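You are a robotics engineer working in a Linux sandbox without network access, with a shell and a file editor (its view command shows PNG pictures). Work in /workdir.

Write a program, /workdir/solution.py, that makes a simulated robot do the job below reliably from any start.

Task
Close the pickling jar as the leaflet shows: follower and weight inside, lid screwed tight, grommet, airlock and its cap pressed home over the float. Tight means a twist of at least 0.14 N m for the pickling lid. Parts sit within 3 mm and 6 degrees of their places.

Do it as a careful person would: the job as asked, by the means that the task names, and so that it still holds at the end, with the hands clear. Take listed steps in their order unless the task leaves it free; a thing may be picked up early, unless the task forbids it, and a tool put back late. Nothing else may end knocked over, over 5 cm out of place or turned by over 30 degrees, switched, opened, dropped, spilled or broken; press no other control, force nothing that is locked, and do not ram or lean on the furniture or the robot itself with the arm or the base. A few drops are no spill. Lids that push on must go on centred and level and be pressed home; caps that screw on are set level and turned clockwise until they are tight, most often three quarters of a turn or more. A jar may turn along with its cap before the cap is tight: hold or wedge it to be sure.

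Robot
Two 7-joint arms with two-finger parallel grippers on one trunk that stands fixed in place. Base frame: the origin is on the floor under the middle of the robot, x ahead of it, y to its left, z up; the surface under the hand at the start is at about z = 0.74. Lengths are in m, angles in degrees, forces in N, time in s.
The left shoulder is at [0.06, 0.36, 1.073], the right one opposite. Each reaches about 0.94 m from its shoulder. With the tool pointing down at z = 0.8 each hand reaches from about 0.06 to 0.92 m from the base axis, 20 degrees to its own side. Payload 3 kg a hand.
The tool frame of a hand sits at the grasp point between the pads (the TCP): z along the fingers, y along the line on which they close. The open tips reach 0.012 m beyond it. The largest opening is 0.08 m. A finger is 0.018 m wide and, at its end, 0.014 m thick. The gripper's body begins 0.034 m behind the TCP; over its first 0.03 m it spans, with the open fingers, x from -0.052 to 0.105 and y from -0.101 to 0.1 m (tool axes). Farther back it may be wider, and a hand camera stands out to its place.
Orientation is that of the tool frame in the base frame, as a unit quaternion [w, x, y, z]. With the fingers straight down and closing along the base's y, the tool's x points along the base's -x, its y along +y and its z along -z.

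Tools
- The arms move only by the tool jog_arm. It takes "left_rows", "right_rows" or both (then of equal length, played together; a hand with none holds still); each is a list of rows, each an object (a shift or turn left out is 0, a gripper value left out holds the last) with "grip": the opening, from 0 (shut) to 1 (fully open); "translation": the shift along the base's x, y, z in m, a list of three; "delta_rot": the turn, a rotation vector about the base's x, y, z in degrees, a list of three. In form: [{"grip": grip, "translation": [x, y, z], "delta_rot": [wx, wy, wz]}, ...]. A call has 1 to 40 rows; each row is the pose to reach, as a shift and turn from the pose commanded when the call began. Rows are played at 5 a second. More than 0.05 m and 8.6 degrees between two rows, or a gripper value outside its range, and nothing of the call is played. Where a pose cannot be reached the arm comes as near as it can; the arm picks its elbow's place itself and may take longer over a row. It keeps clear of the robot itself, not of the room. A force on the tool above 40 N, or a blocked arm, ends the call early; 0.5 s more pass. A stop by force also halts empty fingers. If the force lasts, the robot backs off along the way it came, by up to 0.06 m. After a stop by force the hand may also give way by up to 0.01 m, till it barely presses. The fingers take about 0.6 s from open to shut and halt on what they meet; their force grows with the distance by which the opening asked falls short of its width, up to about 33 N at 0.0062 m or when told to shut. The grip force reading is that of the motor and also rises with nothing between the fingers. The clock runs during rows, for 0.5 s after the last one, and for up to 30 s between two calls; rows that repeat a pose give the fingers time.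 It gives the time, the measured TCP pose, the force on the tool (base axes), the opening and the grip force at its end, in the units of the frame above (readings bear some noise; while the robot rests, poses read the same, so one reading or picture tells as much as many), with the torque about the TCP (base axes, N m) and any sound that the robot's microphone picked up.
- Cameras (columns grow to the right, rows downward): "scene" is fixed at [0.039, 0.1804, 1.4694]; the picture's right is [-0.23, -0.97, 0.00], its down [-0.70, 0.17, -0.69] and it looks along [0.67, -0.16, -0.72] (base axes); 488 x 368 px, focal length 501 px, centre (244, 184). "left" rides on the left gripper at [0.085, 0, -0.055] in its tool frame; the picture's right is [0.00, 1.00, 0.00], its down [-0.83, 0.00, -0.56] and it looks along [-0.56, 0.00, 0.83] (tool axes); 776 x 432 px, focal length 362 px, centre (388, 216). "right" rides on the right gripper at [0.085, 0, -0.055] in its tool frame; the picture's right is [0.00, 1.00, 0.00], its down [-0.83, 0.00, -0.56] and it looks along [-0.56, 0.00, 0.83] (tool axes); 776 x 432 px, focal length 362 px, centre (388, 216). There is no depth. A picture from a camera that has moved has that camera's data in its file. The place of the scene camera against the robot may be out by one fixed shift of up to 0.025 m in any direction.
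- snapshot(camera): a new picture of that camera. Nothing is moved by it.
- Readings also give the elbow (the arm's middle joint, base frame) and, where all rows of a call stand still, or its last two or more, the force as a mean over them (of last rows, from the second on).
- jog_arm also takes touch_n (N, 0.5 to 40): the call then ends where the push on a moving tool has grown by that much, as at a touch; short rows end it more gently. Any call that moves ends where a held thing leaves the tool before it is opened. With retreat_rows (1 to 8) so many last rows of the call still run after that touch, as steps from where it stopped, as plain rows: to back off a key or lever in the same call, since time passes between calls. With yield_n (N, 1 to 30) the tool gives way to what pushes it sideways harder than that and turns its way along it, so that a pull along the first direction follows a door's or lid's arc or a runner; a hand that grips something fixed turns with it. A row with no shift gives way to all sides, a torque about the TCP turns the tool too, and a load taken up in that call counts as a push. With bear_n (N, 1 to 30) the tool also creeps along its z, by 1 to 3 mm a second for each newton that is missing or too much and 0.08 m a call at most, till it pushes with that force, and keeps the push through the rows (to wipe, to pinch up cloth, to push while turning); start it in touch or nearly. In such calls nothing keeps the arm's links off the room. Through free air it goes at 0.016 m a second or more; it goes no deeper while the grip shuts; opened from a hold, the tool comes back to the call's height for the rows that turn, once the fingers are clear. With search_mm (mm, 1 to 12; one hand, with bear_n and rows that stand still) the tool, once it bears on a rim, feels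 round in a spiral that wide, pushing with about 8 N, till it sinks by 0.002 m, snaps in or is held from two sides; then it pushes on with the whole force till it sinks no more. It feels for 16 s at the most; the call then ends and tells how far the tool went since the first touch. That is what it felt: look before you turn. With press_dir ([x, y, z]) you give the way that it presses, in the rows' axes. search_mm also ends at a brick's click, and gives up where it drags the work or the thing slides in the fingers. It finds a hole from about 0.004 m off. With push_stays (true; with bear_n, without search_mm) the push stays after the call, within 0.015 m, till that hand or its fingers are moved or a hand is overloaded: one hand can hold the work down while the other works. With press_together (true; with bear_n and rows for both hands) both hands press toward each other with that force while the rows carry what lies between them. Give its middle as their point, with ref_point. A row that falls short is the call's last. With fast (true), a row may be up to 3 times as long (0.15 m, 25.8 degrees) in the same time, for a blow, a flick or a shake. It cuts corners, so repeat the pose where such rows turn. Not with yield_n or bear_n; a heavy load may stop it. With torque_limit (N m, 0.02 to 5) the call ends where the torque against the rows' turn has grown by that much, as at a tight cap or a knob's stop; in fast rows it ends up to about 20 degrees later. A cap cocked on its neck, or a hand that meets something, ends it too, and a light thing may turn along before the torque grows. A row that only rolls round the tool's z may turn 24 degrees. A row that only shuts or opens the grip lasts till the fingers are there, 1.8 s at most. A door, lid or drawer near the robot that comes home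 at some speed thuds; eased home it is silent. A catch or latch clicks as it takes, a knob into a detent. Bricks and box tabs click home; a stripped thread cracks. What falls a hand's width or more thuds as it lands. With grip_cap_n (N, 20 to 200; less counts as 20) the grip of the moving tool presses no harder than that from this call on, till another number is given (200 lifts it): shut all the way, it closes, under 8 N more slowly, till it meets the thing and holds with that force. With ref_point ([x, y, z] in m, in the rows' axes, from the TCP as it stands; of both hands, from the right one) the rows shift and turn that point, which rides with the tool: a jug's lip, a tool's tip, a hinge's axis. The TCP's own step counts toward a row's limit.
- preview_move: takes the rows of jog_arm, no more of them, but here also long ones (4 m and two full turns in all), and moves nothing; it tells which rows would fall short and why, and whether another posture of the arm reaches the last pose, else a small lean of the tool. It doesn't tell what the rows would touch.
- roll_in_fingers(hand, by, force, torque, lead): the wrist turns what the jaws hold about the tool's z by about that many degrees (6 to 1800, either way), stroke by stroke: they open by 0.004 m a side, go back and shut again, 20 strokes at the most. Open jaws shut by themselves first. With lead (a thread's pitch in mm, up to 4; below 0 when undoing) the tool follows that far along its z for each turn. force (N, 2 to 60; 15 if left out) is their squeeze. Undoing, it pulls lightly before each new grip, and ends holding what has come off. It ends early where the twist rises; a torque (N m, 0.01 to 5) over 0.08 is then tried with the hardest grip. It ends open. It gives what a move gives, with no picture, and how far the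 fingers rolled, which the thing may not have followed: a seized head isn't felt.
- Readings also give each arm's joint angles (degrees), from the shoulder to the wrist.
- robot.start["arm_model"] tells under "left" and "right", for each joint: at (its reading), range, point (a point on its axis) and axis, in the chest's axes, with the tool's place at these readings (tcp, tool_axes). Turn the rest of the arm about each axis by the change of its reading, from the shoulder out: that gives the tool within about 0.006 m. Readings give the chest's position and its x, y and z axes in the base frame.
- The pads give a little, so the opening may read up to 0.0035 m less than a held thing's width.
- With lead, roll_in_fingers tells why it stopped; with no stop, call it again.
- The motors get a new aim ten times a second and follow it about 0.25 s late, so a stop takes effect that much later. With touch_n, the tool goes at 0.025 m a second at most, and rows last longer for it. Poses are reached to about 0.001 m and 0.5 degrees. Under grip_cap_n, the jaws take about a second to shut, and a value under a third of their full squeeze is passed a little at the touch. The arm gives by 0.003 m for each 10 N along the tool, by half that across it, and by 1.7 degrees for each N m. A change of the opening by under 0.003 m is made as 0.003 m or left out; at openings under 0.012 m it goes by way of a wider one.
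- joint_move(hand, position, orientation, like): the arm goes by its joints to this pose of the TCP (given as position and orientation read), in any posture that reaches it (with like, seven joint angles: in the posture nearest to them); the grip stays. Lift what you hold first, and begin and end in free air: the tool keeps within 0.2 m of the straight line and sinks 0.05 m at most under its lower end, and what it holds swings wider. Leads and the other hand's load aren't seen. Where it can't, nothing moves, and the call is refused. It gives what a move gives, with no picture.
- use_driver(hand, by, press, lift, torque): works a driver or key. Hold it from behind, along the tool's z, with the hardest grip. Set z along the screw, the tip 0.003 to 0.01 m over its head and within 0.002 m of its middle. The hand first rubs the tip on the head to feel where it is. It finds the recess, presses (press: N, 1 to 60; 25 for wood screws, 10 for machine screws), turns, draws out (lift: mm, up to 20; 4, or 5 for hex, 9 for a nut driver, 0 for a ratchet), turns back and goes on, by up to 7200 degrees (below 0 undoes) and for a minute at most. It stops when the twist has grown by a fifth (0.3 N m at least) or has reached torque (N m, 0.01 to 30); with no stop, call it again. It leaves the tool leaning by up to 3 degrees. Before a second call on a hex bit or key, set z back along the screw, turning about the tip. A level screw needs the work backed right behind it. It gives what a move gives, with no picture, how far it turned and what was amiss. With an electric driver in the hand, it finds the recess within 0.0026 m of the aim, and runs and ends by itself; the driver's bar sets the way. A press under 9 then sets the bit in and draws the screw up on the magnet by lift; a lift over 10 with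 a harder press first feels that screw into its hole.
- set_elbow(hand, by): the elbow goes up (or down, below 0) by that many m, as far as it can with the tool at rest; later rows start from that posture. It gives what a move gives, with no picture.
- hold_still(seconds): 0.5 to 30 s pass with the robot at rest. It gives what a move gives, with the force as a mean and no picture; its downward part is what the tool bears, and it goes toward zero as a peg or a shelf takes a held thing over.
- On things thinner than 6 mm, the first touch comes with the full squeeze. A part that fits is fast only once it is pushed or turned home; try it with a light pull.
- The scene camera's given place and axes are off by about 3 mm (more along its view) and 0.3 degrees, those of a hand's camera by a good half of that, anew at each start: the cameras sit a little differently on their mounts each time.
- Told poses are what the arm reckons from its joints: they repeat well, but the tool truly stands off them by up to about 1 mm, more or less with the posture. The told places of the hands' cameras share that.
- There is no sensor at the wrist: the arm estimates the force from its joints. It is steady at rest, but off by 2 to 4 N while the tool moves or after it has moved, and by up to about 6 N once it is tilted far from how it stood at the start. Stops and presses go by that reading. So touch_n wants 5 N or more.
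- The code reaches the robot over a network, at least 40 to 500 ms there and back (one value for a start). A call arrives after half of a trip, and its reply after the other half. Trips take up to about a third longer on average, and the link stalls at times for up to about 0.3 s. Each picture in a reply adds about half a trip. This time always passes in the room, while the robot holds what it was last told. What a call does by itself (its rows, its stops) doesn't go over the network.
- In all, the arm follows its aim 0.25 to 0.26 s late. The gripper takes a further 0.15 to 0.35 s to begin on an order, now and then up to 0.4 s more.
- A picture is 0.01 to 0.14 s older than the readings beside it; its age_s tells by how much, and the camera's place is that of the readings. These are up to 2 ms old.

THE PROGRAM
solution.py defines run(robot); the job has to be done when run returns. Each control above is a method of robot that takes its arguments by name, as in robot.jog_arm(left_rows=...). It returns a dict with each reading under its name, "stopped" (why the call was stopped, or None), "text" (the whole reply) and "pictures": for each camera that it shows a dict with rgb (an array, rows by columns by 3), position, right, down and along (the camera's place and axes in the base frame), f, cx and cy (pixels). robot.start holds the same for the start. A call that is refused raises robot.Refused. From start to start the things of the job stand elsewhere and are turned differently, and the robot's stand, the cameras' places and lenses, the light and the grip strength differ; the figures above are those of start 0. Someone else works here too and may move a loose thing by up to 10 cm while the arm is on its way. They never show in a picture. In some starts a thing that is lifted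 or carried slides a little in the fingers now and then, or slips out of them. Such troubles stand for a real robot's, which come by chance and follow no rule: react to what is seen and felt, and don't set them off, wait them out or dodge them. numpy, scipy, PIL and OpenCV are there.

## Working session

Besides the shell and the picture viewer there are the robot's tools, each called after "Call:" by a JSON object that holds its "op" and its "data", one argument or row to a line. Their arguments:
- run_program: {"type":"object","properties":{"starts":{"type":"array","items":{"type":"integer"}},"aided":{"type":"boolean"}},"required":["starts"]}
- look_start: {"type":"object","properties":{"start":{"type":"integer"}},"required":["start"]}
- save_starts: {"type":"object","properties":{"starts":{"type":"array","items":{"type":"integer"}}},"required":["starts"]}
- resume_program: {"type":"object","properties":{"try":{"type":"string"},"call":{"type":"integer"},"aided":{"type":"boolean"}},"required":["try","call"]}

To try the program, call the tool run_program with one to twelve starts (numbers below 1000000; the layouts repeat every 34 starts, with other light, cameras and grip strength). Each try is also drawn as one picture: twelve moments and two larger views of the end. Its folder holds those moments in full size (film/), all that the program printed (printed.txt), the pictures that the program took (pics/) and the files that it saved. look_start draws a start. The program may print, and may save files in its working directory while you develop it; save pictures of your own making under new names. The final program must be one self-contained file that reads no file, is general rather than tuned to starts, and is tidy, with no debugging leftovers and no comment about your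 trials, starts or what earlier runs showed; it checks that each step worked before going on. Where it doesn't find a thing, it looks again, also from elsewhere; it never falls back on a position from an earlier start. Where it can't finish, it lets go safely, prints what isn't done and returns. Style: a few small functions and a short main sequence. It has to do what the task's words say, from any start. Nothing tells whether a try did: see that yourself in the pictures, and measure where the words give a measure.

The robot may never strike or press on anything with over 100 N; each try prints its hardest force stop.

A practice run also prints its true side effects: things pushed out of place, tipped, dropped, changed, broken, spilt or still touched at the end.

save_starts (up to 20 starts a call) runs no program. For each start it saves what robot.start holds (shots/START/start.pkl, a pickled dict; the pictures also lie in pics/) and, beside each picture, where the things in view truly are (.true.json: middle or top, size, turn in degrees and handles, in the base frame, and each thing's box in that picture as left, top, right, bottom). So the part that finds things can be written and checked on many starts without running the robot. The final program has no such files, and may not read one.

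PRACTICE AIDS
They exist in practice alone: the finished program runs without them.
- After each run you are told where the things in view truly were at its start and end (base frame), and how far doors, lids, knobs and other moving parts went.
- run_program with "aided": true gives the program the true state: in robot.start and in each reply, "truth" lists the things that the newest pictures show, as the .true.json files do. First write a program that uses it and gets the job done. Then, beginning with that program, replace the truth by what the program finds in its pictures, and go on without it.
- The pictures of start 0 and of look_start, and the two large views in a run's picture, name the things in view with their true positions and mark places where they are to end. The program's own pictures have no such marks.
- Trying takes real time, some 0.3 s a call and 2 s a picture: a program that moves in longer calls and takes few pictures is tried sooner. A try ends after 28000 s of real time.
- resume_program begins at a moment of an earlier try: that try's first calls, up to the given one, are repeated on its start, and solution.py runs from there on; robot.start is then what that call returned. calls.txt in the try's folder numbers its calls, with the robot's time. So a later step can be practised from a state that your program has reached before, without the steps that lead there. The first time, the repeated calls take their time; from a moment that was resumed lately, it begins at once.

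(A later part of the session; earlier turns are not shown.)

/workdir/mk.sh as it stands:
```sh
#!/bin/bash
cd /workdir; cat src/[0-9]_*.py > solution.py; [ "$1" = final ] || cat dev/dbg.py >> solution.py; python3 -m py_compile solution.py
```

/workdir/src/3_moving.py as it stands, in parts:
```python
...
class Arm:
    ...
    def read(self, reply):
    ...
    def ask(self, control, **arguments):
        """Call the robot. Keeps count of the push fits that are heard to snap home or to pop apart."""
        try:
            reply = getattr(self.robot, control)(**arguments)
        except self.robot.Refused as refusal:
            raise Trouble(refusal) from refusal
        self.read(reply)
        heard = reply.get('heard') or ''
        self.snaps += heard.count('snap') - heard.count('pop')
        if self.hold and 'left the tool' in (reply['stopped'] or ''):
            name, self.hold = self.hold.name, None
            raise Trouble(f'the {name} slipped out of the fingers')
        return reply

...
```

Call:
{"op": "run_program", "data": {
  "starts": [0,3,8,13],
  "aided": true
}}

```text
start 0: the program crashed; ended at 11 s after 7 calls; force stops 0; side effects: none; picture: runs/033_start0/film.png
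truly, at the start (base frame, m): pickling jar middle [0.406, 0.051, 0.81], turned 76.0 degrees; pickle follower middle [0.862, -0.045, 0.755], turned 150.0 degrees; pickling weight middle [0.674, -0.09, 0.749], turned 67.0 degrees; airlock float middle [0.612, -0.1, 0.755], turned 87.0 degrees; pickling lid middle [0.571, -0.025, 0.751], turned 78.0 degrees; rubber grommet middle [0.714, -0.03, 0.749], turned 114.0 degrees; airlock middle [0.456, -0.107, 0.777], turned 148.0 degrees; airlock cap middle [0.583, 0.069, 0.746], turned -121.0 degrees; pickling jar leaflet middle [0.636, -0.288, 0.873], turned -179.0 degrees; drying block middle [0.456, -0.107, 0.75], turned 148.0 degrees
truly, at the end (base frame, m): pickling jar middle [0.406, 0.051, 0.81], turned 76.0 degrees; pickle follower middle [0.862, -0.045, 0.755], turned 150.0 degrees; pickling weight middle [0.674, -0.09, 0.749], turned 67.0 degrees; airlock float middle [0.612, -0.1, 0.755], turned 87.0 degrees; pickling lid middle [0.571, -0.025, 0.751], turned 78.0 degrees; rubber grommet middle [0.714, -0.03, 0.749], turned 114.0 degrees; airlock middle [0.456, -0.107, 0.777], turned 148.0 degrees; airlock cap middle [0.583, 0.069, 0.746], turned -121.0 degrees
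Traceback (most recent call last):
  File "solution.py", line 938, in run
    try: _run(_Robot(robot))
         ~~~~^^^^^^^^^^^^^^^
  File "solution.py", line 879, in run
    done = all(install(bench, name) for name in ORDER[1:])
  File "solution.py", line 879, in <genexpr>
    done = all(install(bench, name) for name in ORDER[1:])
               ~~~~~~~^^^^^^^^^^^^^
  File "solution.py", line 913, in g
    try: r = f(*a, **k)
             ~^^^^^^^^^
  File "solution.py", line 852, in install
    recover(bench)
    ~~~~~~~^^^^^^^
  File "solution.py", line 913, in g
    try: r = f(*a, **k)
             ~^^^^^^^^^
  File "solution.py", line 710, in recover
    bench.survey()
    ~~~~~~~~~~~~^^
  File "solution.py", line 479, in survey
    views.append(arm.look())
                 ~~~~~~~~^^
  File "solution.py", line 397, in look
    picture = self.ask('snapshot', camera=self.side)['pictures'][self.side]
              ~~~~~~~~^^^^^^^^^^^^^^^^^^^^^^^^^^^^^^
  File "solution.py", line 325, in ask
    self.read(reply)
    ~~~~~~~~~^^^^^^^
  File "solution.py", line 311, in read
    self.pos, self.twist = np.array(reply[self.side + '_position']), reply[self.side + '_wrist_torque'][2]
                                    ~~~~~^^^^^^^^^^^^^^^^^^^^^^^^^
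KeyError: 'left_position'

start 3: the program crashed; ended at 10 s after 6 calls; force stops 0; side effects: none; picture: runs/033_start3/film.png
truly, at the start (base frame, m): pickling jar middle [0.641, 0.03, 0.81], turned -138.0 degrees; pickle follower middle [0.494, 0.02, 0.755], turned -140.0 degrees; pickling weight middle [0.361, 0.055, 0.749], turned -77.0 degrees; airlock float middle [0.644, -0.061, 0.755], turned -52.0 degrees; pickling lid middle [0.842, 0.063, 0.751], turned -98.0 degrees; rubber grommet middle [0.699, 0.119, 0.749], turned 172.0 degrees; airlock middle [0.437, -0.088, 0.777], turned -176.0 degrees; airlock cap middle [0.344, -0.016, 0.746], turned 33.0 degrees; pickling jar leaflet middle [0.627, -0.297, 0.873], turned -175.0 degrees; drying block middle [0.437, -0.088, 0.75], turned -176.0 degrees
truly, at the end (base frame, m): pickling jar middle [0.641, 0.03, 0.81], turned -138.0 degrees; pickle follower middle [0.494, 0.02, 0.755], turned -140.0 degrees; pickling weight middle [0.361, 0.055, 0.749], turned -77.0 degrees; airlock float middle [0.644, -0.061, 0.755], turned -52.0 degrees; pickling lid middle [0.842, 0.063, 0.751], turned -98.0 degrees; rubber grommet middle [0.699, 0.119, 0.749], turned 172.0 degrees; airlock middle [0.437, -0.088, 0.777], turned -176.0 degrees; airlock cap middle [0.344, -0.016, 0.746], turned 33.0 degrees
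Traceback (most recent call last):
  File "solution.py", line 938, in run
    try: _run(_Robot(robot))
         ~~~~^^^^^^^^^^^^^^^
  File "solution.py", line 879, in run
    done = all(install(bench, name) for name in ORDER[1:])
  File "solution.py", line 879, in <genexpr>
    done = all(install(bench, name) for name in ORDER[1:])
               ~~~~~~~^^^^^^^^^^^^^
  File "solution.py", line 913, in g
    try: r = f(*a, **k)
             ~^^^^^^^^^
  File "solution.py", line 852, in install
    recover(bench)
    ~~~~~~~^^^^^^^
  File "solution.py", line 913, in g
    try: r = f(*a, **k)
             ~^^^^^^^^^
  File "solution.py", line 710, in recover
    bench.survey()
    ~~~~~~~~~~~~^^
  File "solution.py", line 479, in survey
    views.append(arm.look())
                 ~~~~~~~~^^
  File "solution.py", line 397, in look
    picture = self.ask('snapshot', camera=self.side)['pictures'][self.side]
              ~~~~~~~~^^^^^^^^^^^^^^^^^^^^^^^^^^^^^^
  File "solution.py", line 325, in ask
    self.read(reply)
    ~~~~~~~~~^^^^^^^
  File "solution.py", line 311, in read
    self.pos, self.twist = np.array(reply[self.side + '_position']), reply[self.side + '_wrist_torque'][2]
                                    ~~~~~^^^^^^^^^^^^^^^^^^^^^^^^^
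KeyError: 'left_position'

start 8: the program crashed; ended at 10 s after 7 calls; force stops 0; side effects: none; picture: runs/033_start8/film.png
truly, at the start (base frame, m): pickling jar middle [0.826, -0.104, 0.81], turned -105.0 degrees; pickle follower middle [0.857, 0.088, 0.755], turned 171.0 degrees; pickling weight middle [0.504, 0.096, 0.749], turned 47.0 degrees; airlock float middle [0.638, 0.066, 0.755], turned 128.0 degrees; pickling lid middle [0.708, 0.017, 0.751], turned 109.0 degrees; rubber grommet middle [0.496, -0.147, 0.749], turned 24.0 degrees; airlock middle [0.581, -0.136, 0.777], turned -165.0 degrees; airlock cap middle [0.447, -0.054, 0.746], turned -24.0 degrees; pickling jar leaflet middle [0.678, -0.318, 0.873], turned -171.0 degrees; drying block middle [0.581, -0.136, 0.75], turned -165.0 degrees
truly, at the end (base frame, m): pickling jar middle [0.826, -0.104, 0.81], turned -105.0 degrees; pickle follower middle [0.857, 0.088, 0.755], turned 171.0 degrees; pickling weight middle [0.504, 0.096, 0.749], turned 47.0 degrees; airlock float middle [0.638, 0.066, 0.755], turned 128.0 degrees; pickling lid middle [0.708, 0.017, 0.751], turned 109.0 degrees; rubber grommet middle [0.496, -0.147, 0.749], turned 24.0 degrees; airlock middle [0.581, -0.136, 0.777], turned -165.0 degrees; airlock cap middle [0.447, -0.054, 0.746], turned -24.0 degrees
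Traceback (most recent call last):
  File "solution.py", line 938, in run
    try: _run(_Robot(robot))
         ~~~~^^^^^^^^^^^^^^^
  File "solution.py", line 879, in run
    done = all(install(bench, name) for name in ORDER[1:])
  File "solution.py", line 879, in <genexpr>
    done = all(install(bench, name) for name in ORDER[1:])
               ~~~~~~~^^^^^^^^^^^^^
  File "solution.py", line 913, in g
    try: r = f(*a, **k)
             ~^^^^^^^^^
  File "solution.py", line 852, in install
    recover(bench)
    ~~~~~~~^^^^^^^
  File "solution.py", line 913, in g
    try: r = f(*a, **k)
             ~^^^^^^^^^
  File "solution.py", line 710, in recover
    bench.survey()
    ~~~~~~~~~~~~^^
  File "solution.py", line 479, in survey
    views.append(arm.look())
                 ~~~~~~~~^^
  File "solution.py", line 397, in look
    picture = self.ask('snapshot', camera=self.side)['pictures'][self.side]
              ~~~~~~~~^^^^^^^^^^^^^^^^^^^^^^^^^^^^^^
  File "solution.py", line 325, in ask
    self.read(reply)
    ~~~~~~~~~^^^^^^^
  File "solution.py", line 311, in read
    self.pos, self.twist = np.array(reply[self.side + '_position']), reply[self.side + '_wrist_torque'][2]
                                    ~~~~~^^^^^^^^^^^^^^^^^^^^^^^^^
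KeyError: 'left_position'

start 13: the program crashed; ended at 9 s after 6 calls; force stops 0; side effects: none; picture: runs/033_start13/film.png
truly, at the start (base frame, m): pickling jar middle [0.691, -0.145, 0.81], turned -97.0 degrees; pickle follower middle [0.868, -0.045, 0.755], turned 84.0 degrees; pickling weight middle [0.791, -0.147, 0.749], turned 123.0 degrees; airlock float middle [0.767, -0.246, 0.755], turned -153.0 degrees; pickling lid middle [0.536, -0.059, 0.751], turned 26.0 degrees; rubber grommet middle [0.718, -0.03, 0.749], turned -92.0 degrees; airlock middle [0.551, -0.174, 0.777], turned 158.0 degrees; airlock cap middle [0.498, 0.044, 0.746], turned -30.0 degrees; pickling jar leaflet middle [0.747, -0.421, 0.873], turned -167.0 degrees; drying block middle [0.551, -0.174, 0.75], turned 158.0 degrees
truly, at the end (base frame, m): pickling jar middle [0.691, -0.145, 0.81], turned -97.0 degrees; pickle follower middle [0.868, -0.045, 0.755], turned 84.0 degrees; pickling weight middle [0.791, -0.147, 0.749], turned 123.0 degrees; airlock float middle [0.767, -0.246, 0.755], turned -153.0 degrees; pickling lid middle [0.536, -0.059, 0.751], turned 26.0 degrees; rubber grommet middle [0.718, -0.03, 0.749], turned -92.0 degrees; airlock middle [0.551, -0.174, 0.777], turned 158.0 degrees; airlock cap middle [0.498, 0.044, 0.746], turned -30.0 degrees
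Traceback (most recent call last):
  File "solution.py", line 938, in run
    try: _run(_Robot(robot))
         ~~~~^^^^^^^^^^^^^^^
  File "solution.py", line 879, in run
    done = all(install(bench, name) for name in ORDER[1:])
  File "solution.py", line 879, in <genexpr>
    done = all(install(bench, name) for name in ORDER[1:])
               ~~~~~~~^^^^^^^^^^^^^
  File "solution.py", line 913, in g
    try: r = f(*a, **k)
             ~^^^^^^^^^
  File "solution.py", line 852, in install
    recover(bench)
    ~~~~~~~^^^^^^^
  File "solution.py", line 913, in g
    try: r = f(*a, **k)
             ~^^^^^^^^^
  File "solution.py", line 710, in recover
    bench.survey()
    ~~~~~~~~~~~~^^
  File "solution.py", line 479, in survey
    views.append(arm.look())
                 ~~~~~~~~^^
  File "solution.py", line 397, in look
    picture = self.ask('snapshot', camera=self.side)['pictures'][self.side]
              ~~~~~~~~^^^^^^^^^^^^^^^^^^^^^^^^^^^^^^
  File "solution.py", line 325, in ask
    self.read(reply)
    ~~~~~~~~~^^^^^^^
  File "solution.py", line 311, in read
    self.pos, self.twist = np.array(reply[self.side + '_position']), reply[self.side + '_wrist_torque'][2]
                                    ~~~~~^^^^^^^^^^^^^^^^^^^^^^^^^
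KeyError: 'left_position'
```

```bash
cd /workdir; python3 - <<'P'
s=open('src/3_moving.py').read()
s=s.replace('''        self.read(reply)
        heard =''','''        if control != 'snapshot':
            self.read(reply)
        heard =''').replace("(reply['stopped'] or '')","(reply.get('stopped') or '')")
open('src/3_moving.py','w').write(s)
P
./mk.sh
```

```text
(no output)
```

Call:
{"op": "run_program", "data": {
  "starts": [0],
  "aided": true
}}

```text
start 0: the program ran to its end; ended at 1017 s after 541 calls; force stops 0; side effects: pj airlock on the floor; picture: runs/034_start0/film.png
truly, at the start (base frame, m): pickling jar middle [0.406, 0.051, 0.81], turned 76.0 degrees; pickle follower middle [0.862, -0.045, 0.755], turned 150.0 degrees; pickling weight middle [0.674, -0.09, 0.749], turned 67.0 degrees; airlock float middle [0.612, -0.1, 0.755], turned 87.0 degrees; pickling lid middle [0.571, -0.025, 0.751], turned 78.0 degrees; rubber grommet middle [0.714, -0.03, 0.749], turned 114.0 degrees; airlock middle [0.456, -0.107, 0.777], turned 148.0 degrees; airlock cap middle [0.583, 0.069, 0.746], turned -121.0 degrees; pickling jar leaflet middle [0.636, -0.288, 0.873], turned -179.0 degrees; drying block middle [0.456, -0.107, 0.75], turned 148.0 degrees
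truly, at the end (base frame, m): pickling jar middle [0.4, 0.047, 0.81], turned -15.0 degrees; pickle follower middle [0.4, 0.048, 0.863], turned 179.0 degrees; airlock float middle [0.612, -0.1, 0.755], turned 87.0 degrees; pickling lid middle [0.4, 0.047, 0.878], turned -122.0 degrees; rubber grommet middle [0.4, 0.047, 0.89], turned -134.0 degrees; airlock cap middle [0.617, 0.07, 0.746], turned -122.0 degrees
Trouble with the airlock: the airlock is not to be seen
Trouble with the airlock: the airlock is not to be seen
Trouble with the airlock: the airlock is not to be seen
Trouble with the airlock: the airlock is not to be seen
Trouble with the airlock: the airlock is not to be seen
Trouble with the airlock: the airlock is not to be seen
Trouble with the airlock: the airlock is not to be seen
Trouble with the airlock: the right hand met something on its way
Not done: airlock, float, cap
```

```bash
cd /workdir; cat > dev/brief.sh <<'E'
#!/bin/bash
# brief.sh run [from-pattern]
grep -E "^>>|^!!|PRINT|match|twist|correction|stopped|heard|reach|END|Traceback|Error|sank|went" $1/log.txt | sed -E 's/\{.*\} //; s/ stopped in row ([0-9]+) \((left|right) hand\): the force on the tool changed.*/ TOUCH/; s/ +/ /g; s/truth err/err/' | cut -c1-${W:-170}
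E
chmod +x dev/brief.sh; dev/brief.sh runs/034_start0 | head -190
```

```text
>> install follower
>> recover
 match float x4 s9 [ 0.6089 -0.0984 0.74 ] d [-0.1 -0.4 0. ] lean 0.0 clar 1.12 col 0.73 | err [-3.1 1.6 0. ] tilt 0
 match cap x4 s9 [0.5798 0.0703 0.74 ] d [0.8 0.3 0. ] lean 0.0 clar 1.55 col 0.88 | err [-3.2 1.3 0.2] tilt 0
 match grommet x4 s9 [ 0.71 -0.0285 0.74 ] d [-1. 0.5 0. ] lean 0.0 clar 1.10 col 0.72 | err [-4. 1.5 0. ] tilt 0
 match lid x4 s9 [ 0.5671 -0.0233 0.74 ] d [ 0.1 -0.3 0. ] lean 0.0 clar 0.80 col 0.84 | err [-3.9 1.7 0. ] tilt 0
 match weight x4 s9 [ 0.6699 -0.0873 0.74 ] d [0.9 1.7 0. ] lean 0.0 clar 1.05 col 0.71 | err [-4.1 2.7 0. ] tilt 0
 match jar x4 s22 [0.4029 0.0524 0.74 ] d [-8.1 -5.6 0. ] lean 0.0 clar 0.64 col 0.69 | err [-3.1 1.4 0. ] tilt 0
 match airlock x4 s9 [ 0.453 -0.106 0.744] d [0. 4. 0.] lean 0.0 clar 0.89 col 0.70 | err [-3. 1. 0.] tilt 0
 match follower x4 s9 [ 0.8581 -0.0436 0.74 ] d [0.1 0.4 0. ] lean 0.0 clar 0.91 col 0.81 | err [-3.9 1.4 0. ] tilt 0
>> take follower gap 16 right yaw 184 tilt 30
 match follower x1 s9 [ 0.8636 -0.046 0.74 ] d [ 5.5 -2.4 0. ] lean 0.0 clar 1.28 col 0.87 | err [ 1.6 -1. 0. ] tilt 0
>> set_down
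 match follower x1 s0 [ 0.7669 -0.0511 0.7774] d [-1.4 1. -2.9] lean 3.1 clar 0.91 col 0.69 | err [ 1. -0.2 -0.6] tilt 0
 match follower x1 s6 [ 0.7667 -0.0511 0.78 ] d [-1.3 1. -0.3] lean 0.3 clar 0.92 col 0.69 | err [ 1.6 -0.1 2. ] tilt 0
>> feel_in
>> take cap gap 29 right yaw 40 tilt 0
 match cap x1 s9 [0.581 0.0688 0.74 ] d [ 1.2 -1.6 0. ] lean 0.0 clar 1.46 col 0.82 | err [-2. -0.2 0.2] tilt 0
>> set_down
 match cap x1 s0 [0.614 0.0702 0.7804] d [-0. 0.5 -0.1] lean 0.2 clar 1.36 col 0.91 | err [-1. 0.2 -0.4] tilt 0
 match cap x1 s6 [0.6144 0.0706 0.78 ] d [ 0.5 0.6 -0.5] lean -0.1 clar 1.37 col 0.92 | err [-0.6 0.6 -0.8] tilt 0
>> feel_in
>> put_on follower
>> calibrate follower
 match jar x1 s9 [0.406 0.053 0.74 ] d [3.2 0.5 0. ] lean 0.0 clar 0.76 col 0.66 | err [0. 2. 0.] tilt 0
 match jar x1 s4 [0.4062 0.0529 0.7397] d [ 0.2 -0.1 -0.3] lean 0.0 clar 0.77 col 0.66 | err [ 0.2 1.9 -0.3] tilt 0
 match jar x1 s9 [0.4046 0.051 0.74 ] d [-1.5 -2. 0. ] lean 0.0 clar 1.03 col 0.55 | err [-1.4 -0. 0. ] tilt 0
 match jar x1 s4 [0.4047 0.0511 0.7395] d [ 0.1 0.1 -0.5] lean 0.0 clar 1.05 col 0.55 | err [-1.3 0.1 -0.5] tilt 0
 match jar x1 s9 [0.4068 0.0496 0.74 ] d [ 2.2 -1.3 0. ] lean 0.0 clar 1.04 col 0.59 | err [ 0.8 -1.4 0. ] tilt 0
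 match jar x1 s4 [0.4068 0.0497 0.7397] d [-0. 0.1 -0.3] lean 0.0 clar 1.05 col 0.59 | err [ 0.8 -1.3 -0.3] tilt 0
 match jar x1 s9 [0.4078 0.0519 0.74 ] d [1. 2.3 0. ] lean 0.0 clar 0.80 col 0.67 | err [1.8 0.9 0. ] tilt 0
 match jar x1 s4 [0.4075 0.0517 0.739 ] d [-0.2 -0.2 -1. ] lean 0.0 clar 0.85 col 0.68 | err [ 1.5 0.7 -1. ] tilt 0
 correction [-1.21 -0.98 -0.56]
>> take follower gap 15 right yaw 24 tilt 0
 match follower x1 s9 [ 0.7645 -0.0493 0.74 ] d [-0.5 0.7 0. ] lean 0.0 clar 1.48 col 0.77 | err [ 0.5 -0.3 0. ] tilt 0
>> line_up follower
 match jar x1 s9 [0.4062 0.0514 0.74 ] d [-0. 0.1 0. ] lean 0.0 clar 1.10 col 0.57 | err [0.2 0.4 0. ] tilt 0
 match follower x1 s0 [0.3888 0.0671 0.9163] d [-1. -1.2 0.2] lean 2.3 clar 0.75 col 0.63 | err [0.3 0.5 0.3] tilt 0
 match follower x1 s6 [0.3885 0.0671 0.9177] d [-0.8 -1. 1.6] lean -2.1 clar 0.82 col 0.63 | err [ 0.9 -0.3 1.7] tilt 0
 match jar x1 s4 [0.4062 0.0513 0.7402] d [ 0.1 -0.1 0.2] lean 0.0 clar 1.10 col 0.57 | err [0.2 0.3 0.2] tilt 0
>> drop_in
>> find_on_jar follower
 match jar x1 s9 [0.4061 0.0513 0.74 ] d [-0.1 -0. 0. ] lean 0.0 clar 1.12 col 0.27 | err [0.1 0.3 0. ] tilt 0
 match jar x1 s9 [0.406 0.0512 0.74 ] d [-0.1 -0.2 0. ] lean 0.0 clar 1.19 col 0.32 | err [0. 0.2 0. ] tilt 0
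 match follower x2 s3 [0.405 0.0503 0.8482] d [-1. -0.9 -1.8] lean 0.0 clar 1.10 col 0.82 | err [-0. 0.3 0.2] tilt 0
 match follower x2 s7 [0.405 0.0503 0.8482] d [ -1. -0.9 -15.8] lean 0.0 clar 1.10 col 0.83 | err [0. 0.3 0.2] tilt 0
>> install weight
>> put_on weight
>> take weight gap 24 right yaw 24 tilt 0
 match weight x1 s9 [ 0.6738 -0.0896 0.74 ] d [ 3.9 -2.3 0. ] lean 0.0 clar 1.47 col 0.52 | err [-0.2 0.4 0. ] tilt 0
>> line_up weight
 match jar x1 s9 [0.406 0.0512 0.74 ] d [-0. 0.1 0. ] lean 0.0 clar 1.07 col 0.30 | err [-0. 0.2 0. ] tilt 0
 match weight x1 s0 [0.388 0.0677 0.9135] d [ 0.3 -0.7 -0. ] lean -1.0 clar 1.24 col 0.79 | err [-0.9 0.6 -0.5] tilt 1
 match weight x1 s6 [0.3887 0.0671 0.9141] d [-0.7 -0.7 0.6] lean -0.3 clar 1.28 col 0.79 | err [-0.2 0. 0.1] tilt 1
 match follower x1 s4 [0.4054 0.05 0.8491] d [-0.5 -1.2 1.1] lean 0.0 clar 1.10 col 0.83 | err [0.4 0. 1.1] tilt 0
>> drop_in
>> find_on_jar weight
 match jar x1 s9 [0.4062 0.0514 0.74 ] d [0.2 0.1 0. ] lean 0.0 clar 1.10 col 0.21 | err [0.2 0.4 0. ] tilt 0
 match jar x1 s9 [0.4063 0.0514 0.74 ] d [0.1 0. 0. ] lean 0.0 clar 1.05 col 0.27 | err [0.3 0.4 0. ] tilt 0
 match weight x2 s3 [0.4056 0.0497 0.8521] d [-0.6 -1.7 -1.2] lean 0.0 clar 0.99 col 0.69 | err [-0.4 -0.3 0.1] tilt 0
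 match weight x2 s7 [0.4056 0.0497 0.8521] d [ -0.6 -1.7 -13.6] lean 0.0 clar 0.99 col 0.69 | err [-0.4 -0.3 0.1] tilt 0
>> install lid
>> put_on lid
>> take lid gap 30 right yaw 70 tilt 0
 match lid x1 s9 [ 0.5707 -0.0247 0.74 ] d [ 3.6 -1.4 0. ] lean 0.0 clar 1.27 col 0.79 | err [-0.3 0.3 0. ] tilt 0
>> line_up lid
 match jar x1 s9 [0.406 0.051 0.74 ] d [-0.2 -0.4 0. ] lean 0.0 clar 1.04 col 0.27 | err [0. 0. 0.] tilt 0
 match lid x1 s0 [0.3869 0.0683 0.9219] d [ 0.2 0.2 -0.2] lean -0.9 clar 0.82 col 0.93 | err [-0.9 0.2 -0.1] tilt 0
 match lid x1 s6 [0.388 0.0673 0.9227] d [-1.3 0.3 0.6] lean 0.0 clar 0.95 col 0.91 | err [ 0.1 -0.7 0.7] tilt 0
 match jar x1 s4 [0.4061 0.051 0.7401] d [ 0. -0. 0.1] lean 0.0 clar 1.04 col 0.27 | err [0.1 0. 0.1] tilt 0
>> feel_in
#154 316.6 r [0.4066, 0.0507, 0.8878] yaw 140.2 tilt 0.8,0.3 F [1.0, -2.2, 0.4] Tz 0.09 w 0.061 g 33.6 TOUCH
>> find_on_jar lid
 match lid x1 s9 [0.4071 0.0504 0.8729] d [ 1.1 -0.6 2.9] lean 0.0 clar 1.01 col 0.92 | err [ 0.1 -0.6 -0.1] tilt 0
 match lid x1 s9 [0.407 0.0506 0.8735] d [-0.1 0.2 3.5] lean 0.0 clar 0.98 col 0.91 | err [-0. -0.4 0.5] tilt 0
 match lid x2 s3 [0.407 0.0505 0.8731] d [ 0. -0. 4.1] lean 0.0 clar 0.99 col 0.91 | err [ 0. -0.5 0.2] tilt 0
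 match lid x2 s7 [0.407 0.0505 0.8731] d [-0. -0. -0.4] lean 0.0 clar 0.99 col 0.91 | err [-0. -0.5 0.2] tilt 0
>> screw lid
>> find_on_jar lid
 match lid x1 s9 [0.4045 0.0505 0.8696] d [-2.5 -0.1 -0.4] lean 0.0 clar 1.03 col 0.91 | err [ 0.5 0.5 -0.3] tilt 0
 match lid x1 s9 [0.4045 0.0505 0.8701] d [0. 0. 0.1] lean 0.0 clar 0.97 col 0.89 | err [0.5 0.5 0.2] tilt 0
 match lid x2 s3 [0.4044 0.0505 0.8698] d [-0. -0. 0.8] lean 0.0 clar 0.99 col 0.90 | err [ 0.4 0.5 -0.2] tilt 0
 match lid x2 s7 [0.4044 0.0505 0.8697] d [-0. -0. -3.8] lean 0.0 clar 0.99 col 0.90 | err [ 0.4 0.5 -0.2] tilt 0
>> screw lid
 twist 0.13 jar 72.0 lid 102.0
>> find_on_jar lid
 match lid x1 s9 [0.401 0.0447 0.867 ] d [-3.5 -5.8 -3. ] lean 0.0 clar 0.97 col 0.91 | err [-0. -0.3 0. ] tilt 0
 match lid x1 s9 [0.4009 0.0447 0.8675] d [-0.1 -0. -2.5] lean 0.0 clar 0.98 col 0.89 | err [-0.1 -0.3 0.6] tilt 0
 match lid x2 s3 [0.4008 0.0447 0.8674] d [-0.1 -0. -1.6] lean 0.0 clar 0.97 col 0.90 | err [-0.2 -0.3 0.5] tilt 0
 match lid x2 s7 [0.4008 0.0447 0.8674] d [-0. -0. -6.1] lean 0.0 clar 0.97 col 0.90 | err [-0.2 -0.3 0.5] tilt 0
>> screw lid
 twist 0.39 jar -1.0 lid -108.0
 twist 0.23 jar -15.0 lid -122.0
>> find_on_jar lid
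 match lid x1 s9 [0.4006 0.0473 0.8668] d [-0.2 2.5 -3.2] lean 0.0 clar 1.07 col 0.90 | err [ 0.6 0.3 -0.1] tilt 0
 match lid x1 s9 [0.4005 0.0472 0.8672] d [-0.1 -0. -2.8] lean 0.0 clar 0.94 col 0.89 | err [0.5 0.2 0.2] tilt 0
 match lid x2 s3 [0.4006 0.0472 0.867 ] d [ 0.1 -0. -2. ] lean 0.0 clar 1.00 col 0.89 | err [0.6 0.2 0.1] tilt 0
 match lid x2 s7 [0.4006 0.0472 0.8671] d [ 0.1 -0.1 -6.4] lean 0.0 clar 1.00 col 0.89 | err [0.6 0.2 0.1] tilt 0
>> install grommet
>> put_on grommet
>> take grommet gap 37 right yaw 27 tilt 0
 match grommet x1 s9 [ 0.714 -0.0302 0.74 ] d [ 4. -1.8 0. ] lean 0.0 clar 1.68 col 0.87 | err [-0. -0.2 0. ] tilt 0
>> line_up grommet
 match lid x1 s9 [0.4008 0.0473 0.8671] d [ 0.3 0. -2.9] lean 0.0 clar 0.93 col 0.90 | err [0.8 0.3 0.2] tilt 0
 match grommet x1 s0 [0.382 0.0637 0.9229] d [-0.1 -0.8 0.1] lean 0.3 clar 1.07 col 0.90 | err [-0.1 0.8 -0.1] tilt 0
 match grommet x1 s6 [0.3801 0.0653 0.9212] d [ 2.4 -0.8 -1.5] lean -0.4 clar 1.18 col 0.92 | err [-1.9 2.3 -1.8] tilt 0
 match lid x1 s4 [0.4007 0.0473 0.867 ] d [-0. 0. 0.] lean 0.0 clar 0.93 col 0.90 | err [0.7 0.3 0.1] tilt 0
>> feel_in
#279 537.3 r [0.4005, 0.0472, 0.9018] yaw 139.5 tilt -0.3,-0.0 F [0.0, -1.0, 0.8] Tz 0.19 w 0.0254 g 13.4 TOUCH
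>> find_on_jar grommet
 match lid x1 s9 [0.4006 0.0475 0.8665] d [-0.2 0.3 -3.5] lean 0.0 clar 0.72 col 0.70 | err [ 0.6 0.5 -0.4] tilt 0
 match lid x1 s9 [0.4006 0.0471 0.867 ] d [ 0. -0.4 -3. ] lean 0.0 clar 0.71 col 0.70 | err [0.6 0.1 0. ] tilt 0
 match grommet x2 s3 [0.401 0.0474 0.8829] d [ 0.4 0.3 -0.1] lean 0.0 clar 1.57 col 0.91 | err [0. 0.4 0.9] tilt 0
 match grommet x2 s7 [0.401 0.0474 0.8829] d [ 0.4 0.2 -2.1] lean 0.0 clar 1.57 col 0.91 | err [0. 0.4 0.9] tilt 0
>> press grommet
#295 558.8 r [0.4012, 0.047, 0.9123] yaw 140.0 tilt 0.0,0.0 F [0.2, -0.8, -0.3] Tz 0.12 w 0.0 g 23.4 TOUCH
#298 563.6 r [0.4007, 0.047, 0.912] yaw 140.0 tilt 0.0,0.1 F [0.5, -1.7, -1.2] Tz 0.04 w 0.0 g 22.9 heard: snap
>> find_on_jar grommet
 match lid x1 s9 [0.4008 0.0471 0.8663] d [ 0.2 -0. -3.7] lean 0.0 clar 0.71 col 0.70 | err [ 0.8 0.1 -0.7] tilt 0
 match lid x1 s9 [0.401 0.0471 0.8672] d [ 0.1 0. -2.8] lean 0.0 clar 0.69 col 0.70 | err [1. 0.1 0.2] tilt 0
 match grommet x2 s3 [0.4008 0.0472 0.8814] d [-0.1 0.2 -1.6] lean 0.0 clar 1.54 col 0.92 | err [0.8 0.2 0.4] tilt 0
 match grommet x2 s7 [0.4009 0.0473 0.8814] d [-0.1 0.2 -3.6] lean 0.0 clar 1.54 col 0.92 | err [0.9 0.3 0.4] tilt 0
>> install airlock
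>> put_on airlock
>> take airlock gap 28 right yaw 51 tilt 0
 match airlock x1 s9 [ 0.4565 -0.1072 0.744 ] d [ 3.5 -1.3 0. ] lean 0.0 clar 1.48 col 0.84 | err [ 0.5 -0.2 0. ] tilt 0
>> line_up airlock
 match lid x1 s9 [0.4011 0.047 0.8696] d [ 0.1 -0.1 -0.4] lean 0.0 clar 0.74 col 0.69 | err [1.1 0. 2.6] tilt 0
 match airlock x1 s0 [0.3818 0.0637 0.942 ] d [ 0.4 -0.1 -0.7] lean -0.4 clar 0.82 col 0.99 | err [-1. 0.4 -1. ] tilt 0
 match airlock x1 s6 [0.3824 0.0633 0.9425] d [-0.3 -0.2 -0.2] lean -0.4 clar 0.86 col 0.98 | err [-0.4 0.1 -0.5] tilt 0
 match lid x1 s4 [0.4013 0.047 0.8701] d [ 0.2 -0. 3.1] lean 0.0 clar 0.75 col 0.68 | err [ 1.3 -0. 3.2] tilt 0
>> feel_in
#327 613.6 r [0.4015, 0.0471, 0.9567] yaw 140.1 tilt 0.0,0.0 F [2.0, -1.3, 0.9] Tz -0.09 w 0.0338 g 19.4 TOUCH
#328 615.0 r [0.4015, 0.0471, 0.9567] yaw 140.1 tilt 0.0,0.0 F [2.1, -1.4, 0.8] Tz -0.09 w 0.0477 g 0.0 heard: thud
#329 616.6 r [0.401, 0.0469, 0.9916] yaw 140.1 tilt 0.0,0.0 F [1.8, -0.5, -2.7] Tz -0.13 w 0.0477 g 0.1 heard: thud, thud
>> find_on_jar airlock
 match lid x1 s9 [0.4005 0.0473 0.866 ] d [-0.6 0.3 -4. ] lean 0.0 clar 0.80 col 0.71 | err [ 0.5 0.3 -0.9] tilt 0
 match lid x1 s9 [0.4011 0.0471 0.8707] d [ 0.5 -0.1 0.7] lean 0.0 clar 0.76 col 0.69 | err [1.1 0.1 3.7] tilt 0
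 match airlock x2 s3 [0.4007 0.0474 0.8765] d [-0.3 0.2 -8.5] lean 0.0 clar 0.23 col 0.00 | err [ 316.7 -432.6 892.5] tilt 90
 match airlock x2 s7 [0.4015 0.0409 0.8855] d [ 0.4 -6.3 -5.5] lean 0.0 clar 0.20 col 0.00 | err [ 317.5 -439.1 901.5] tilt 90
!! TROUBLE find_on_jar the airlock is not to be seen
PRINT Trouble with the airlock: the airlock is not to be seen
>> recover
 match float x4 s9 [ 0.6084 -0.0987 0.74 ] d [-0.6 -0.7 0. ] lean 0.0 clar 1.13 col 0.73 | err [-3.6 1.3 0. ] tilt 0
 match cap x4 s9 [0.6141 0.0718 0.74 ] d [-0.9 1.8 0. ] lean 0.0 clar 1.57 col 0.88 | err [-2.9 1.8 0.2] tilt 0
 match lid x4 s9 [0.3979 0.0486 0.8665] d [-4.1 -0.4 -3.5] lean 0.0 clar 0.79 col 0.63 | err [-2.1 1.6 -0.5] tilt 0
 match airlock x4 s9 [ 0.2834 -0.4466 0.744 ] d [-1.6 11.4 0. ] lean 0.0 clar 0.05 col 0.23 | err [ 199.4 -926.6 760. ] tilt 90
 match float x7 s9 [ 0.6087 -0.0991 0.74 ] d [-0.3 -1.1 0. ] lean 0.0 clar 1.20 col 0.73 | err [-3.3 0.9 0. ] tilt 0
 match cap x7 s9 [0.6141 0.0713 0.74 ] d [-0.9 1.3 0. ] lean 0.0 clar 1.61 col 0.87 | err [-2.9 1.3 0.2] tilt 0
 match lid x7 s9 [0.3985 0.0482 0.8684] d [-3.5 -3.8 -1.6] lean 0.0 clar 0.76 col 0.66 | err [-1.5 1.2 1.5] tilt 0
 match airlock x7 s9 [ 0.2834 -0.4466 0.744 ] d [-1.6 11.4 0. ] lean 0.0 clar 0.03 col 0.13 | err [ 199.4 -926.6 760. ] tilt 90
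>> find_on_jar airlock
 match lid x1 s9 [0.4006 0.0474 0.8657] d [ 2.1 -0.8 -4.3] lean 0.0 clar 0.80 col 0.71 | err [ 0.6 0.4 -1.2] tilt 0
 match lid x1 s9 [0.4013 0.047 0.8708] d [ 0.7 -0.4 0.8] lean 0.0 clar 0.73 col 0.68 | err [ 1.3 -0. 3.9] tilt 0
 match airlock x2 s3 [0.3982 0.0443 0.885 ] d [-3.1 -2.7 -0. ] lean 0.0 clar 0.21 col 0.00 | err [ 314.2 -435.7 901. ] tilt 90
 match airlock x2 s7 [0.3982 0.0443 0.885 ] d [-3.1 -2.7 -6. ] lean 0.0 clar 0.21 col 0.00 | err [ 314.2 -435.7 901. ] tilt 90
!! TROUBLE find_on_jar the airlock is not to be seen
PRINT Trouble with the airlock: the airlock is not to be seen
>> recover
 match float x4 s9 [ 0.6092 -0.0987 0.74 ] d [ 0.2 -0.7 0. ] lean 0.0 clar 1.14 col 0.73 | err [-2.8 1.3 0. ] tilt 0
 match cap x4 s9 [0.6141 0.0715 0.74 ] d [-0.9 1.5 0. ] lean 0.0 clar 1.54 col 0.88 | err [-2.9 1.5 0.2] tilt 0
 match lid x4 s9 [0.3977 0.0483 0.8666] d [-4.3 -0.7 -3.4] lean 0.0 clar 0.78 col 0.64 | err [-2.3 1.3 -0.4] tilt 0
 match airlock x4 s9 [ 0.2837 -0.4478 0.744 ] d [-1.3 10.2 0. ] lean 0.0 clar 0.04 col 0.22 | err [ 199.7 -927.8 760. ] tilt 90
 match float x7 s9 [ 0.6092 -0.099 0.74 ] d [ 0.2 -1. 0. ] lean 0.0 clar 1.16 col 0.74 | err [-2.8 1. 0. ] tilt 0
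 match cap x7 s9 [0.614 0.0712 0.74 ] d [-1. 1.2 0. ] lean 0.0 clar 1.55 col 0.87 | err [-3. 1.2 0.2] tilt 0
 match lid x7 s9 [0.3983 0.0481 0.869 ] d [-3.7 -3.9 -1. ] lean 0.0 clar 0.75 col 0.65 | err [-1.7 1.1 2.1] tilt 0
 match airlock x7 s9 [ 0.2836 -0.4477 0.744 ] d [-1.4 10.3 0. ] lean 0.0 clar 0.02 col 0.13 | err [ 199.6 -927.7 760. ] tilt 90
>> find_on_jar airlock
 match lid x1 s9 [0.4004 0.0474 0.866 ] d [ 2.2 -0.7 -4. ] lean 0.0 clar 0.78 col 0.70 | err [ 0.4 0.4 -0.9] tilt 0
 match lid x1 s9 [0.4012 0.0473 0.8709] d [ 0.8 -0.1 0.9] lean 0.0 clar 0.75 col 0.68 | err [1.2 0.3 3.9] tilt 0
 match airlock x2 s3 [0.3985 0.0449 0.8828] d [-2.8 -2.4 -2.2] lean 0.0 clar 0.21 col 0.00 | err [ 314.5 -435.1 898.8] tilt 90
 match airlock x2 s7 [0.3979 0.0446 0.8846] d [-3.3 -2.8 -6.4] lean 0.0 clar 0.21 col 0.00 | err [ 313.9 -435.4 900.6] tilt 90
!! TROUBLE find_on_jar the airlock is not to be seen
PRINT Trouble with the airlock: the airlock is not to be seen
>> recover
 match float x4 s9 [ 0.6092 -0.0989 0.74 ] d [ 0.2 -0.9 0. ] lean 0.0 clar 1.13 col 0.74 | err [-2.8 1.1 0. ] tilt 0
 match cap x4 s9 [0.6143 0.0718 0.74 ] d [-0.7 1.8 0. ] lean 0.0 clar 1.61 col 0.88 | err [-2.7 1.8 0.2] tilt 0
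 match lid x4 s9 [0.3984 0.0478 0.8702] d [-3.6 -1.2 0.2] lean 0.0 clar 0.77 col 0.63 | err [-1.6 0.8 3.2] tilt 0
 match airlock x4 s9 [ 0.2836 -0.4565 0.744 ] d [-1.4 -1.5 0. ] lean 0.0 clar 0.04 col 0.22 | err [ 199.6 -936.5 760. ] tilt 90
 match float x7 s9 [ 0.6092 -0.0991 0.74 ] d [ 0.2 -1.1 0. ] lean 0.0 clar 1.13 col 0.73 | err [-2.8 0.9 0. ] tilt 0
 match cap x7 s9 [0.6143 0.0716 0.74 ] d [-0.7 1.6 0. ] lean 0.0 clar 1.59 col 0.87 | err [-2.7 1.6 0.2] tilt 0
 match lid x7 s9 [0.3988 0.0482 0.8688] d [-3.2 -3.8 -1.2] lean 0.0 clar 0.74 col 0.66 | err [-1.2 1.2 1.9] tilt 0
 match airlock x7 s9 [ 0.2837 -0.4566 0.744 ] d [-1.3 -1.6 0. ] lean 0.0 clar 0.02 col 0.13 | err [ 199.7 -936.6 760. ] tilt 90
>> find_on_jar airlock
 match lid x1 s9 [0.4009 0.047 0.8658] d [ 2.1 -1.2 -4.2] lean 0.0 clar 0.76 col 0.70 | err [ 0.9 -0. -1.1] tilt 0
 match lid x1 s9 [0.4015 0.0469 0.8706] d [ 0.6 -0.1 0.6] lean 0.0 clar 0.74 col 0.69 | err [ 1.5 -0.1 3.7] tilt 0
 match airlock x2 s3 [0.4032 0.0449 0.883 ] d [ 1.6 -2. -2. ] lean 0.0 clar 0.20 col 0.00 | err [ 319.2 -435.1 899. ] tilt 90
 match airlock x2 s7 [0.3987 0.044 0.885 ] d [-2.9 -2.9 -6. ] lean 0.0 clar 0.20 col 0.00 | err [ 314.7 -436. 901. ] tilt 90
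!! TROUBLE find_on_jar the airlock is not to be seen
PRINT Trouble with the airlock: the airlock is not to be seen
```

```bash
cd /workdir; awk '/>> screw/{p=1} />> find_on/{p=0} p' runs/034_start0/log.txt | grep -E "bear_n|twist|>>|grip_cap" | sed -E 's/\{.*//' | awk '{print $1,$2,$4,$5,$6,$8,$10,$12,$13,$14,$16,$18}' | cut -c1-110 | tail -48; ls -l --time-style=full-iso runs/034_start0/pics/*.png | awk '{print $7,$9}' | sed -n '4,60p' | awk 'NR%4==1'; ls -l --time-style=full-iso runs/034_start0 runs/017_start*/log.txt | cut -c30-
```

```text
#180 358.5 [0.4053, 0.0503, 0.8845] 89.4 -0.3,0.0 [5.7, -7.8, 24.2] -0.08 0.0613
#181 360.2 [0.4046, 0.0512, 0.8844] 73.5 -0.1,0.1 [-1.7, -9.1, 26.5] -0.12 0.0613
#182 361.8 [0.4052, 0.0519, 0.8846] 58.9 0.0,0.4 [-7.0, -5.4, 24.6] -0.27 0.0613
#183 363.6 [0.4057, 0.0517, 0.8846] 44.0 0.3,0.6 [-7.5, -0.9, 25.4] -0.18 0.0613
#184 365.4 [0.4069, 0.0516, 0.8843] 29.0 0.0,0.7 [-9.3, 1.1, 24.2] -0.08 0.0613
#185 367.2 [0.4067, 0.0514, 0.884] 13.8 -0.2,0.1 [-8.4, 2.1, 25.0] 0.08 0.0613
#186 368.8 [0.4081, 0.0505, 0.8843] -1.1 0.2,0.2 [-6.7, 4.1, 24.0] 0.1 0.0613
#187 370.6 [0.4078, 0.0501, 0.8841] -16.4 0.2,-0.0 [-6.9, 2.8, 26.4] -0.04 0.0613
#188 372.2 [0.4066, 0.0503, 0.8836] -31.3 0.1,-0.1 [-5.9, 3.2, 23.2] -0.12 0.0613
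#189 373.8 [0.4067, 0.0504, 0.8834] -46.2 0.2,-0.5 [-7.2, 2.2, 25.3] -0.14 0.0613
#190 376.1 [0.4059, 0.0501, 0.8836] -46.3 -0.0,-0.4 [0.1, -0.3, -0.5] -0.14 0.0754
>> screw          
#205 400.8 [0.405, 0.0512, 0.8854] -120.9 -0.1,-0.1 [0.7, -2.2, 0.8] 0.01 0.061
#206 402.6 [0.4053, 0.0514, 0.8831] -136.0 0.5,0.2 [-1.9, -5.9, 22.7] 0.04 0.061
#207 404.4 [0.4056, 0.0511, 0.8826] -151.0 0.0,0.0 [-1.0, -4.6, 24.8] 0.13 0.061
#208 405.9 [0.4058, 0.0508, 0.8826] -166.2 0.0,-0.1 [1.8, -2.1, 25.0] 0.01 0.061
#209 407.5 [0.4058, 0.0504, 0.8824] 179.1 -0.0,-0.1 [7.8, -0.8, 25.1] 0.0 0.061
#210 409.3 [0.4053, 0.0499, 0.8823] 164.0 -0.0,-0.2 [10.0, -2.0, 26.1] 0.07 0.061
#211 411.1 [0.404, 0.0502, 0.8823] 148.9 -0.3,-0.3 [9.5, -3.2, 24.8] 0.03 0.061
#212 412.7 [0.4041, 0.0501, 0.8821] 134.1 -0.4,-0.1 [8.2, -6.4, 26.8] 0.14 0.061
#213 414.5 [0.4039, 0.0497, 0.8818] 119.0 -0.2,-0.1 [8.0, -7.2, 24.9] 0.31 0.061
#214 416.7 [0.4042, 0.0484, 0.8816] 119.0 -0.3,-0.1 [0.9, -0.8, -1.2] 0.18 0.08
twist 0.13 72.0 lid 102.0       
#215 418.6 [0.4042, 0.0484, 0.8817] 119.0 -0.3,-0.1 [1.0, -0.8, -1.3] 0.16 0.061
#216 420.2 [0.4049, 0.051, 0.8824] 104.4 0.3,0.6 [-2.4, -10.7, 24.1] -0.09 0.061
#217 422.0 [0.4044, 0.0504, 0.8816] 88.7 -0.2,0.1 [-3.7, -9.0, 24.8] 0.04 0.061
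#218 423.6 [0.4046, 0.0513, 0.8819] 74.0 -0.1,0.1 [-6.2, -8.8, 26.9] -0.1 0.061
#219 425.2 [0.4039, 0.0503, 0.8814] 59.3 -0.3,-0.0 [-5.0, -7.4, 24.5] -0.01 0.061
#220 427.2 [0.4042, 0.0513, 0.8814] 44.1 0.3,-0.1 [-6.2, -8.6, 27.1] 0.02 0.061
#221 429.0 [0.4038, 0.0515, 0.881] 29.0 0.0,0.4 [-7.3, -4.9, 26.0] -0.05 0.061
#222 430.7 [0.4039, 0.0513, 0.8809] 14.0 -0.0,0.3 [-7.6, 0.6, 22.8] -0.07 0.061
#223 432.4 [0.4046, 0.0522, 0.8808] -1.1 0.2,0.1 [-7.7, 2.7, 25.8] -0.11 0.061
#224 434.0 [0.4073, 0.0521, 0.8807] -15.8 -0.1,0.6 [0.0, 7.8, 23.7] -0.07 0.061
#225 435.8 [0.4089, 0.0456, 0.8802] -31.5 0.1,-0.0 [10.7, -2.3, 25.4] 0.0 0.061
#226 437.4 [0.4007, 0.0479, 0.8808] -46.0 0.2,-0.8 [1.0, -10.7, 25.1] -0.17 0.061
#227 439.6 [0.4005, 0.0472, 0.8807] -46.2 0.2,-0.7 [1.7, -0.8, -1.9] -0.28 0.075
>> screw          
#242 464.4 [0.4008, 0.0451, 0.8827] -121.1 0.4,-0.0 [1.4, -2.1, 0.3] 0.03 0.0611
#243 466.2 [0.4018, 0.0469, 0.8812] -135.8 0.4,-0.3 [1.3, -3.7, 24.8] 0.01 0.0611
#244 468.0 [0.4022, 0.0462, 0.8804] -150.8 -0.1,-0.1 [2.8, 0.7, 23.9] 0.13 0.0611
#245 469.8 [0.4013, 0.043, 0.8801] -166.2 0.2,-0.1 [5.2, -3.2, 24.7] 0.23 0.0611
#246 472.1 [0.4013, 0.0429, 0.8801] -166.3 0.2,-0.1 [1.8, -0.8, -0.3] -0.16 0.08
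twist 0.39 -1.0 lid -108.0       
#247 474.0 [0.4013, 0.0429, 0.8801] -166.3 0.2,-0.1 [1.9, -0.8, -0.1] -0.16 0.0611
#248 475.6 [0.4015, 0.0478, 0.88] 179.0 -0.5,-0.1 [-3.9, -3.3, 26.7] 0.09 0.0611
#249 477.8 [0.4009, 0.0471, 0.8801] 179.0 -0.5,-0.1 [0.2, -2.2, -1.2] -0.14 0.08
twist 0.23 -15.0 lid -122.0       
#250 478.8 [0.4009, 0.0471, 0.8801] 179.0 -0.5,-0.2 [0.2, -2.2, -0.9] -0.14 0.08
00:00:00.000000000 runs/034_start0/pics/008_left.png
00:00:00.000000000 runs/034_start0/pics/027_right.png
00:00:00.000000000 runs/034_start0/pics/084_right.png
00:00:00.000000000 runs/034_start0/pics/102_right.png
00:00:00.000000000 runs/034_start0/pics/135_right.png
00:00:00.000000000 runs/034_start0/pics/167_right.png
00:00:00.000000000 runs/034_start0/pics/229_right.png
00:00:00.000000000 runs/034_start0/pics/293_right.png
00:00:00.000000000 runs/034_start0/pics/325_right.png
00:00:00.000000000 runs/034_start0/pics/352_right.png
00:00:00.000000000 runs/034_start0/pics/386_left.png
00:00:00.000000000 runs/034_start0/pics/398_left.png
00:00:00.000000000 runs/034_start0/pics/413_right.png
00:00:00.000000000 runs/034_start0/pics/430_left.png
00:00:00.000000000 runs/034_start0/pics/445_right.png
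6 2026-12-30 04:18:18.512441392 +0000 runs/017_start0/log.txt
8 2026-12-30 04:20:01.070735339 +0000 runs/017_start10/log.txt
5 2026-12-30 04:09:33.458708867 +0000 runs/017_start13/log.txt
7 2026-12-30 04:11:39.318714176 +0000 runs/017_start3/log.txt
7 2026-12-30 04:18:45.110732135 +0000 runs/017_start5/log.txt
7 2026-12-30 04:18:20.294731088 +0000 runs/017_start8/log.txt



052 1970-01-01 00:00:00.000000000 +0000 calls.txt
096 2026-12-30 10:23:59.383656442 +0000 film
049 1970-01-01 00:00:00.000000000 +0000 film.png
711 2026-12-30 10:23:19.108429138 +0000 log.txt
288 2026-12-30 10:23:04.207114149 +0000 pics
488 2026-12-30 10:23:19.108429138 +0000 printed.txt
308 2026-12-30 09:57:05.241455461 +0000 solution.py
```

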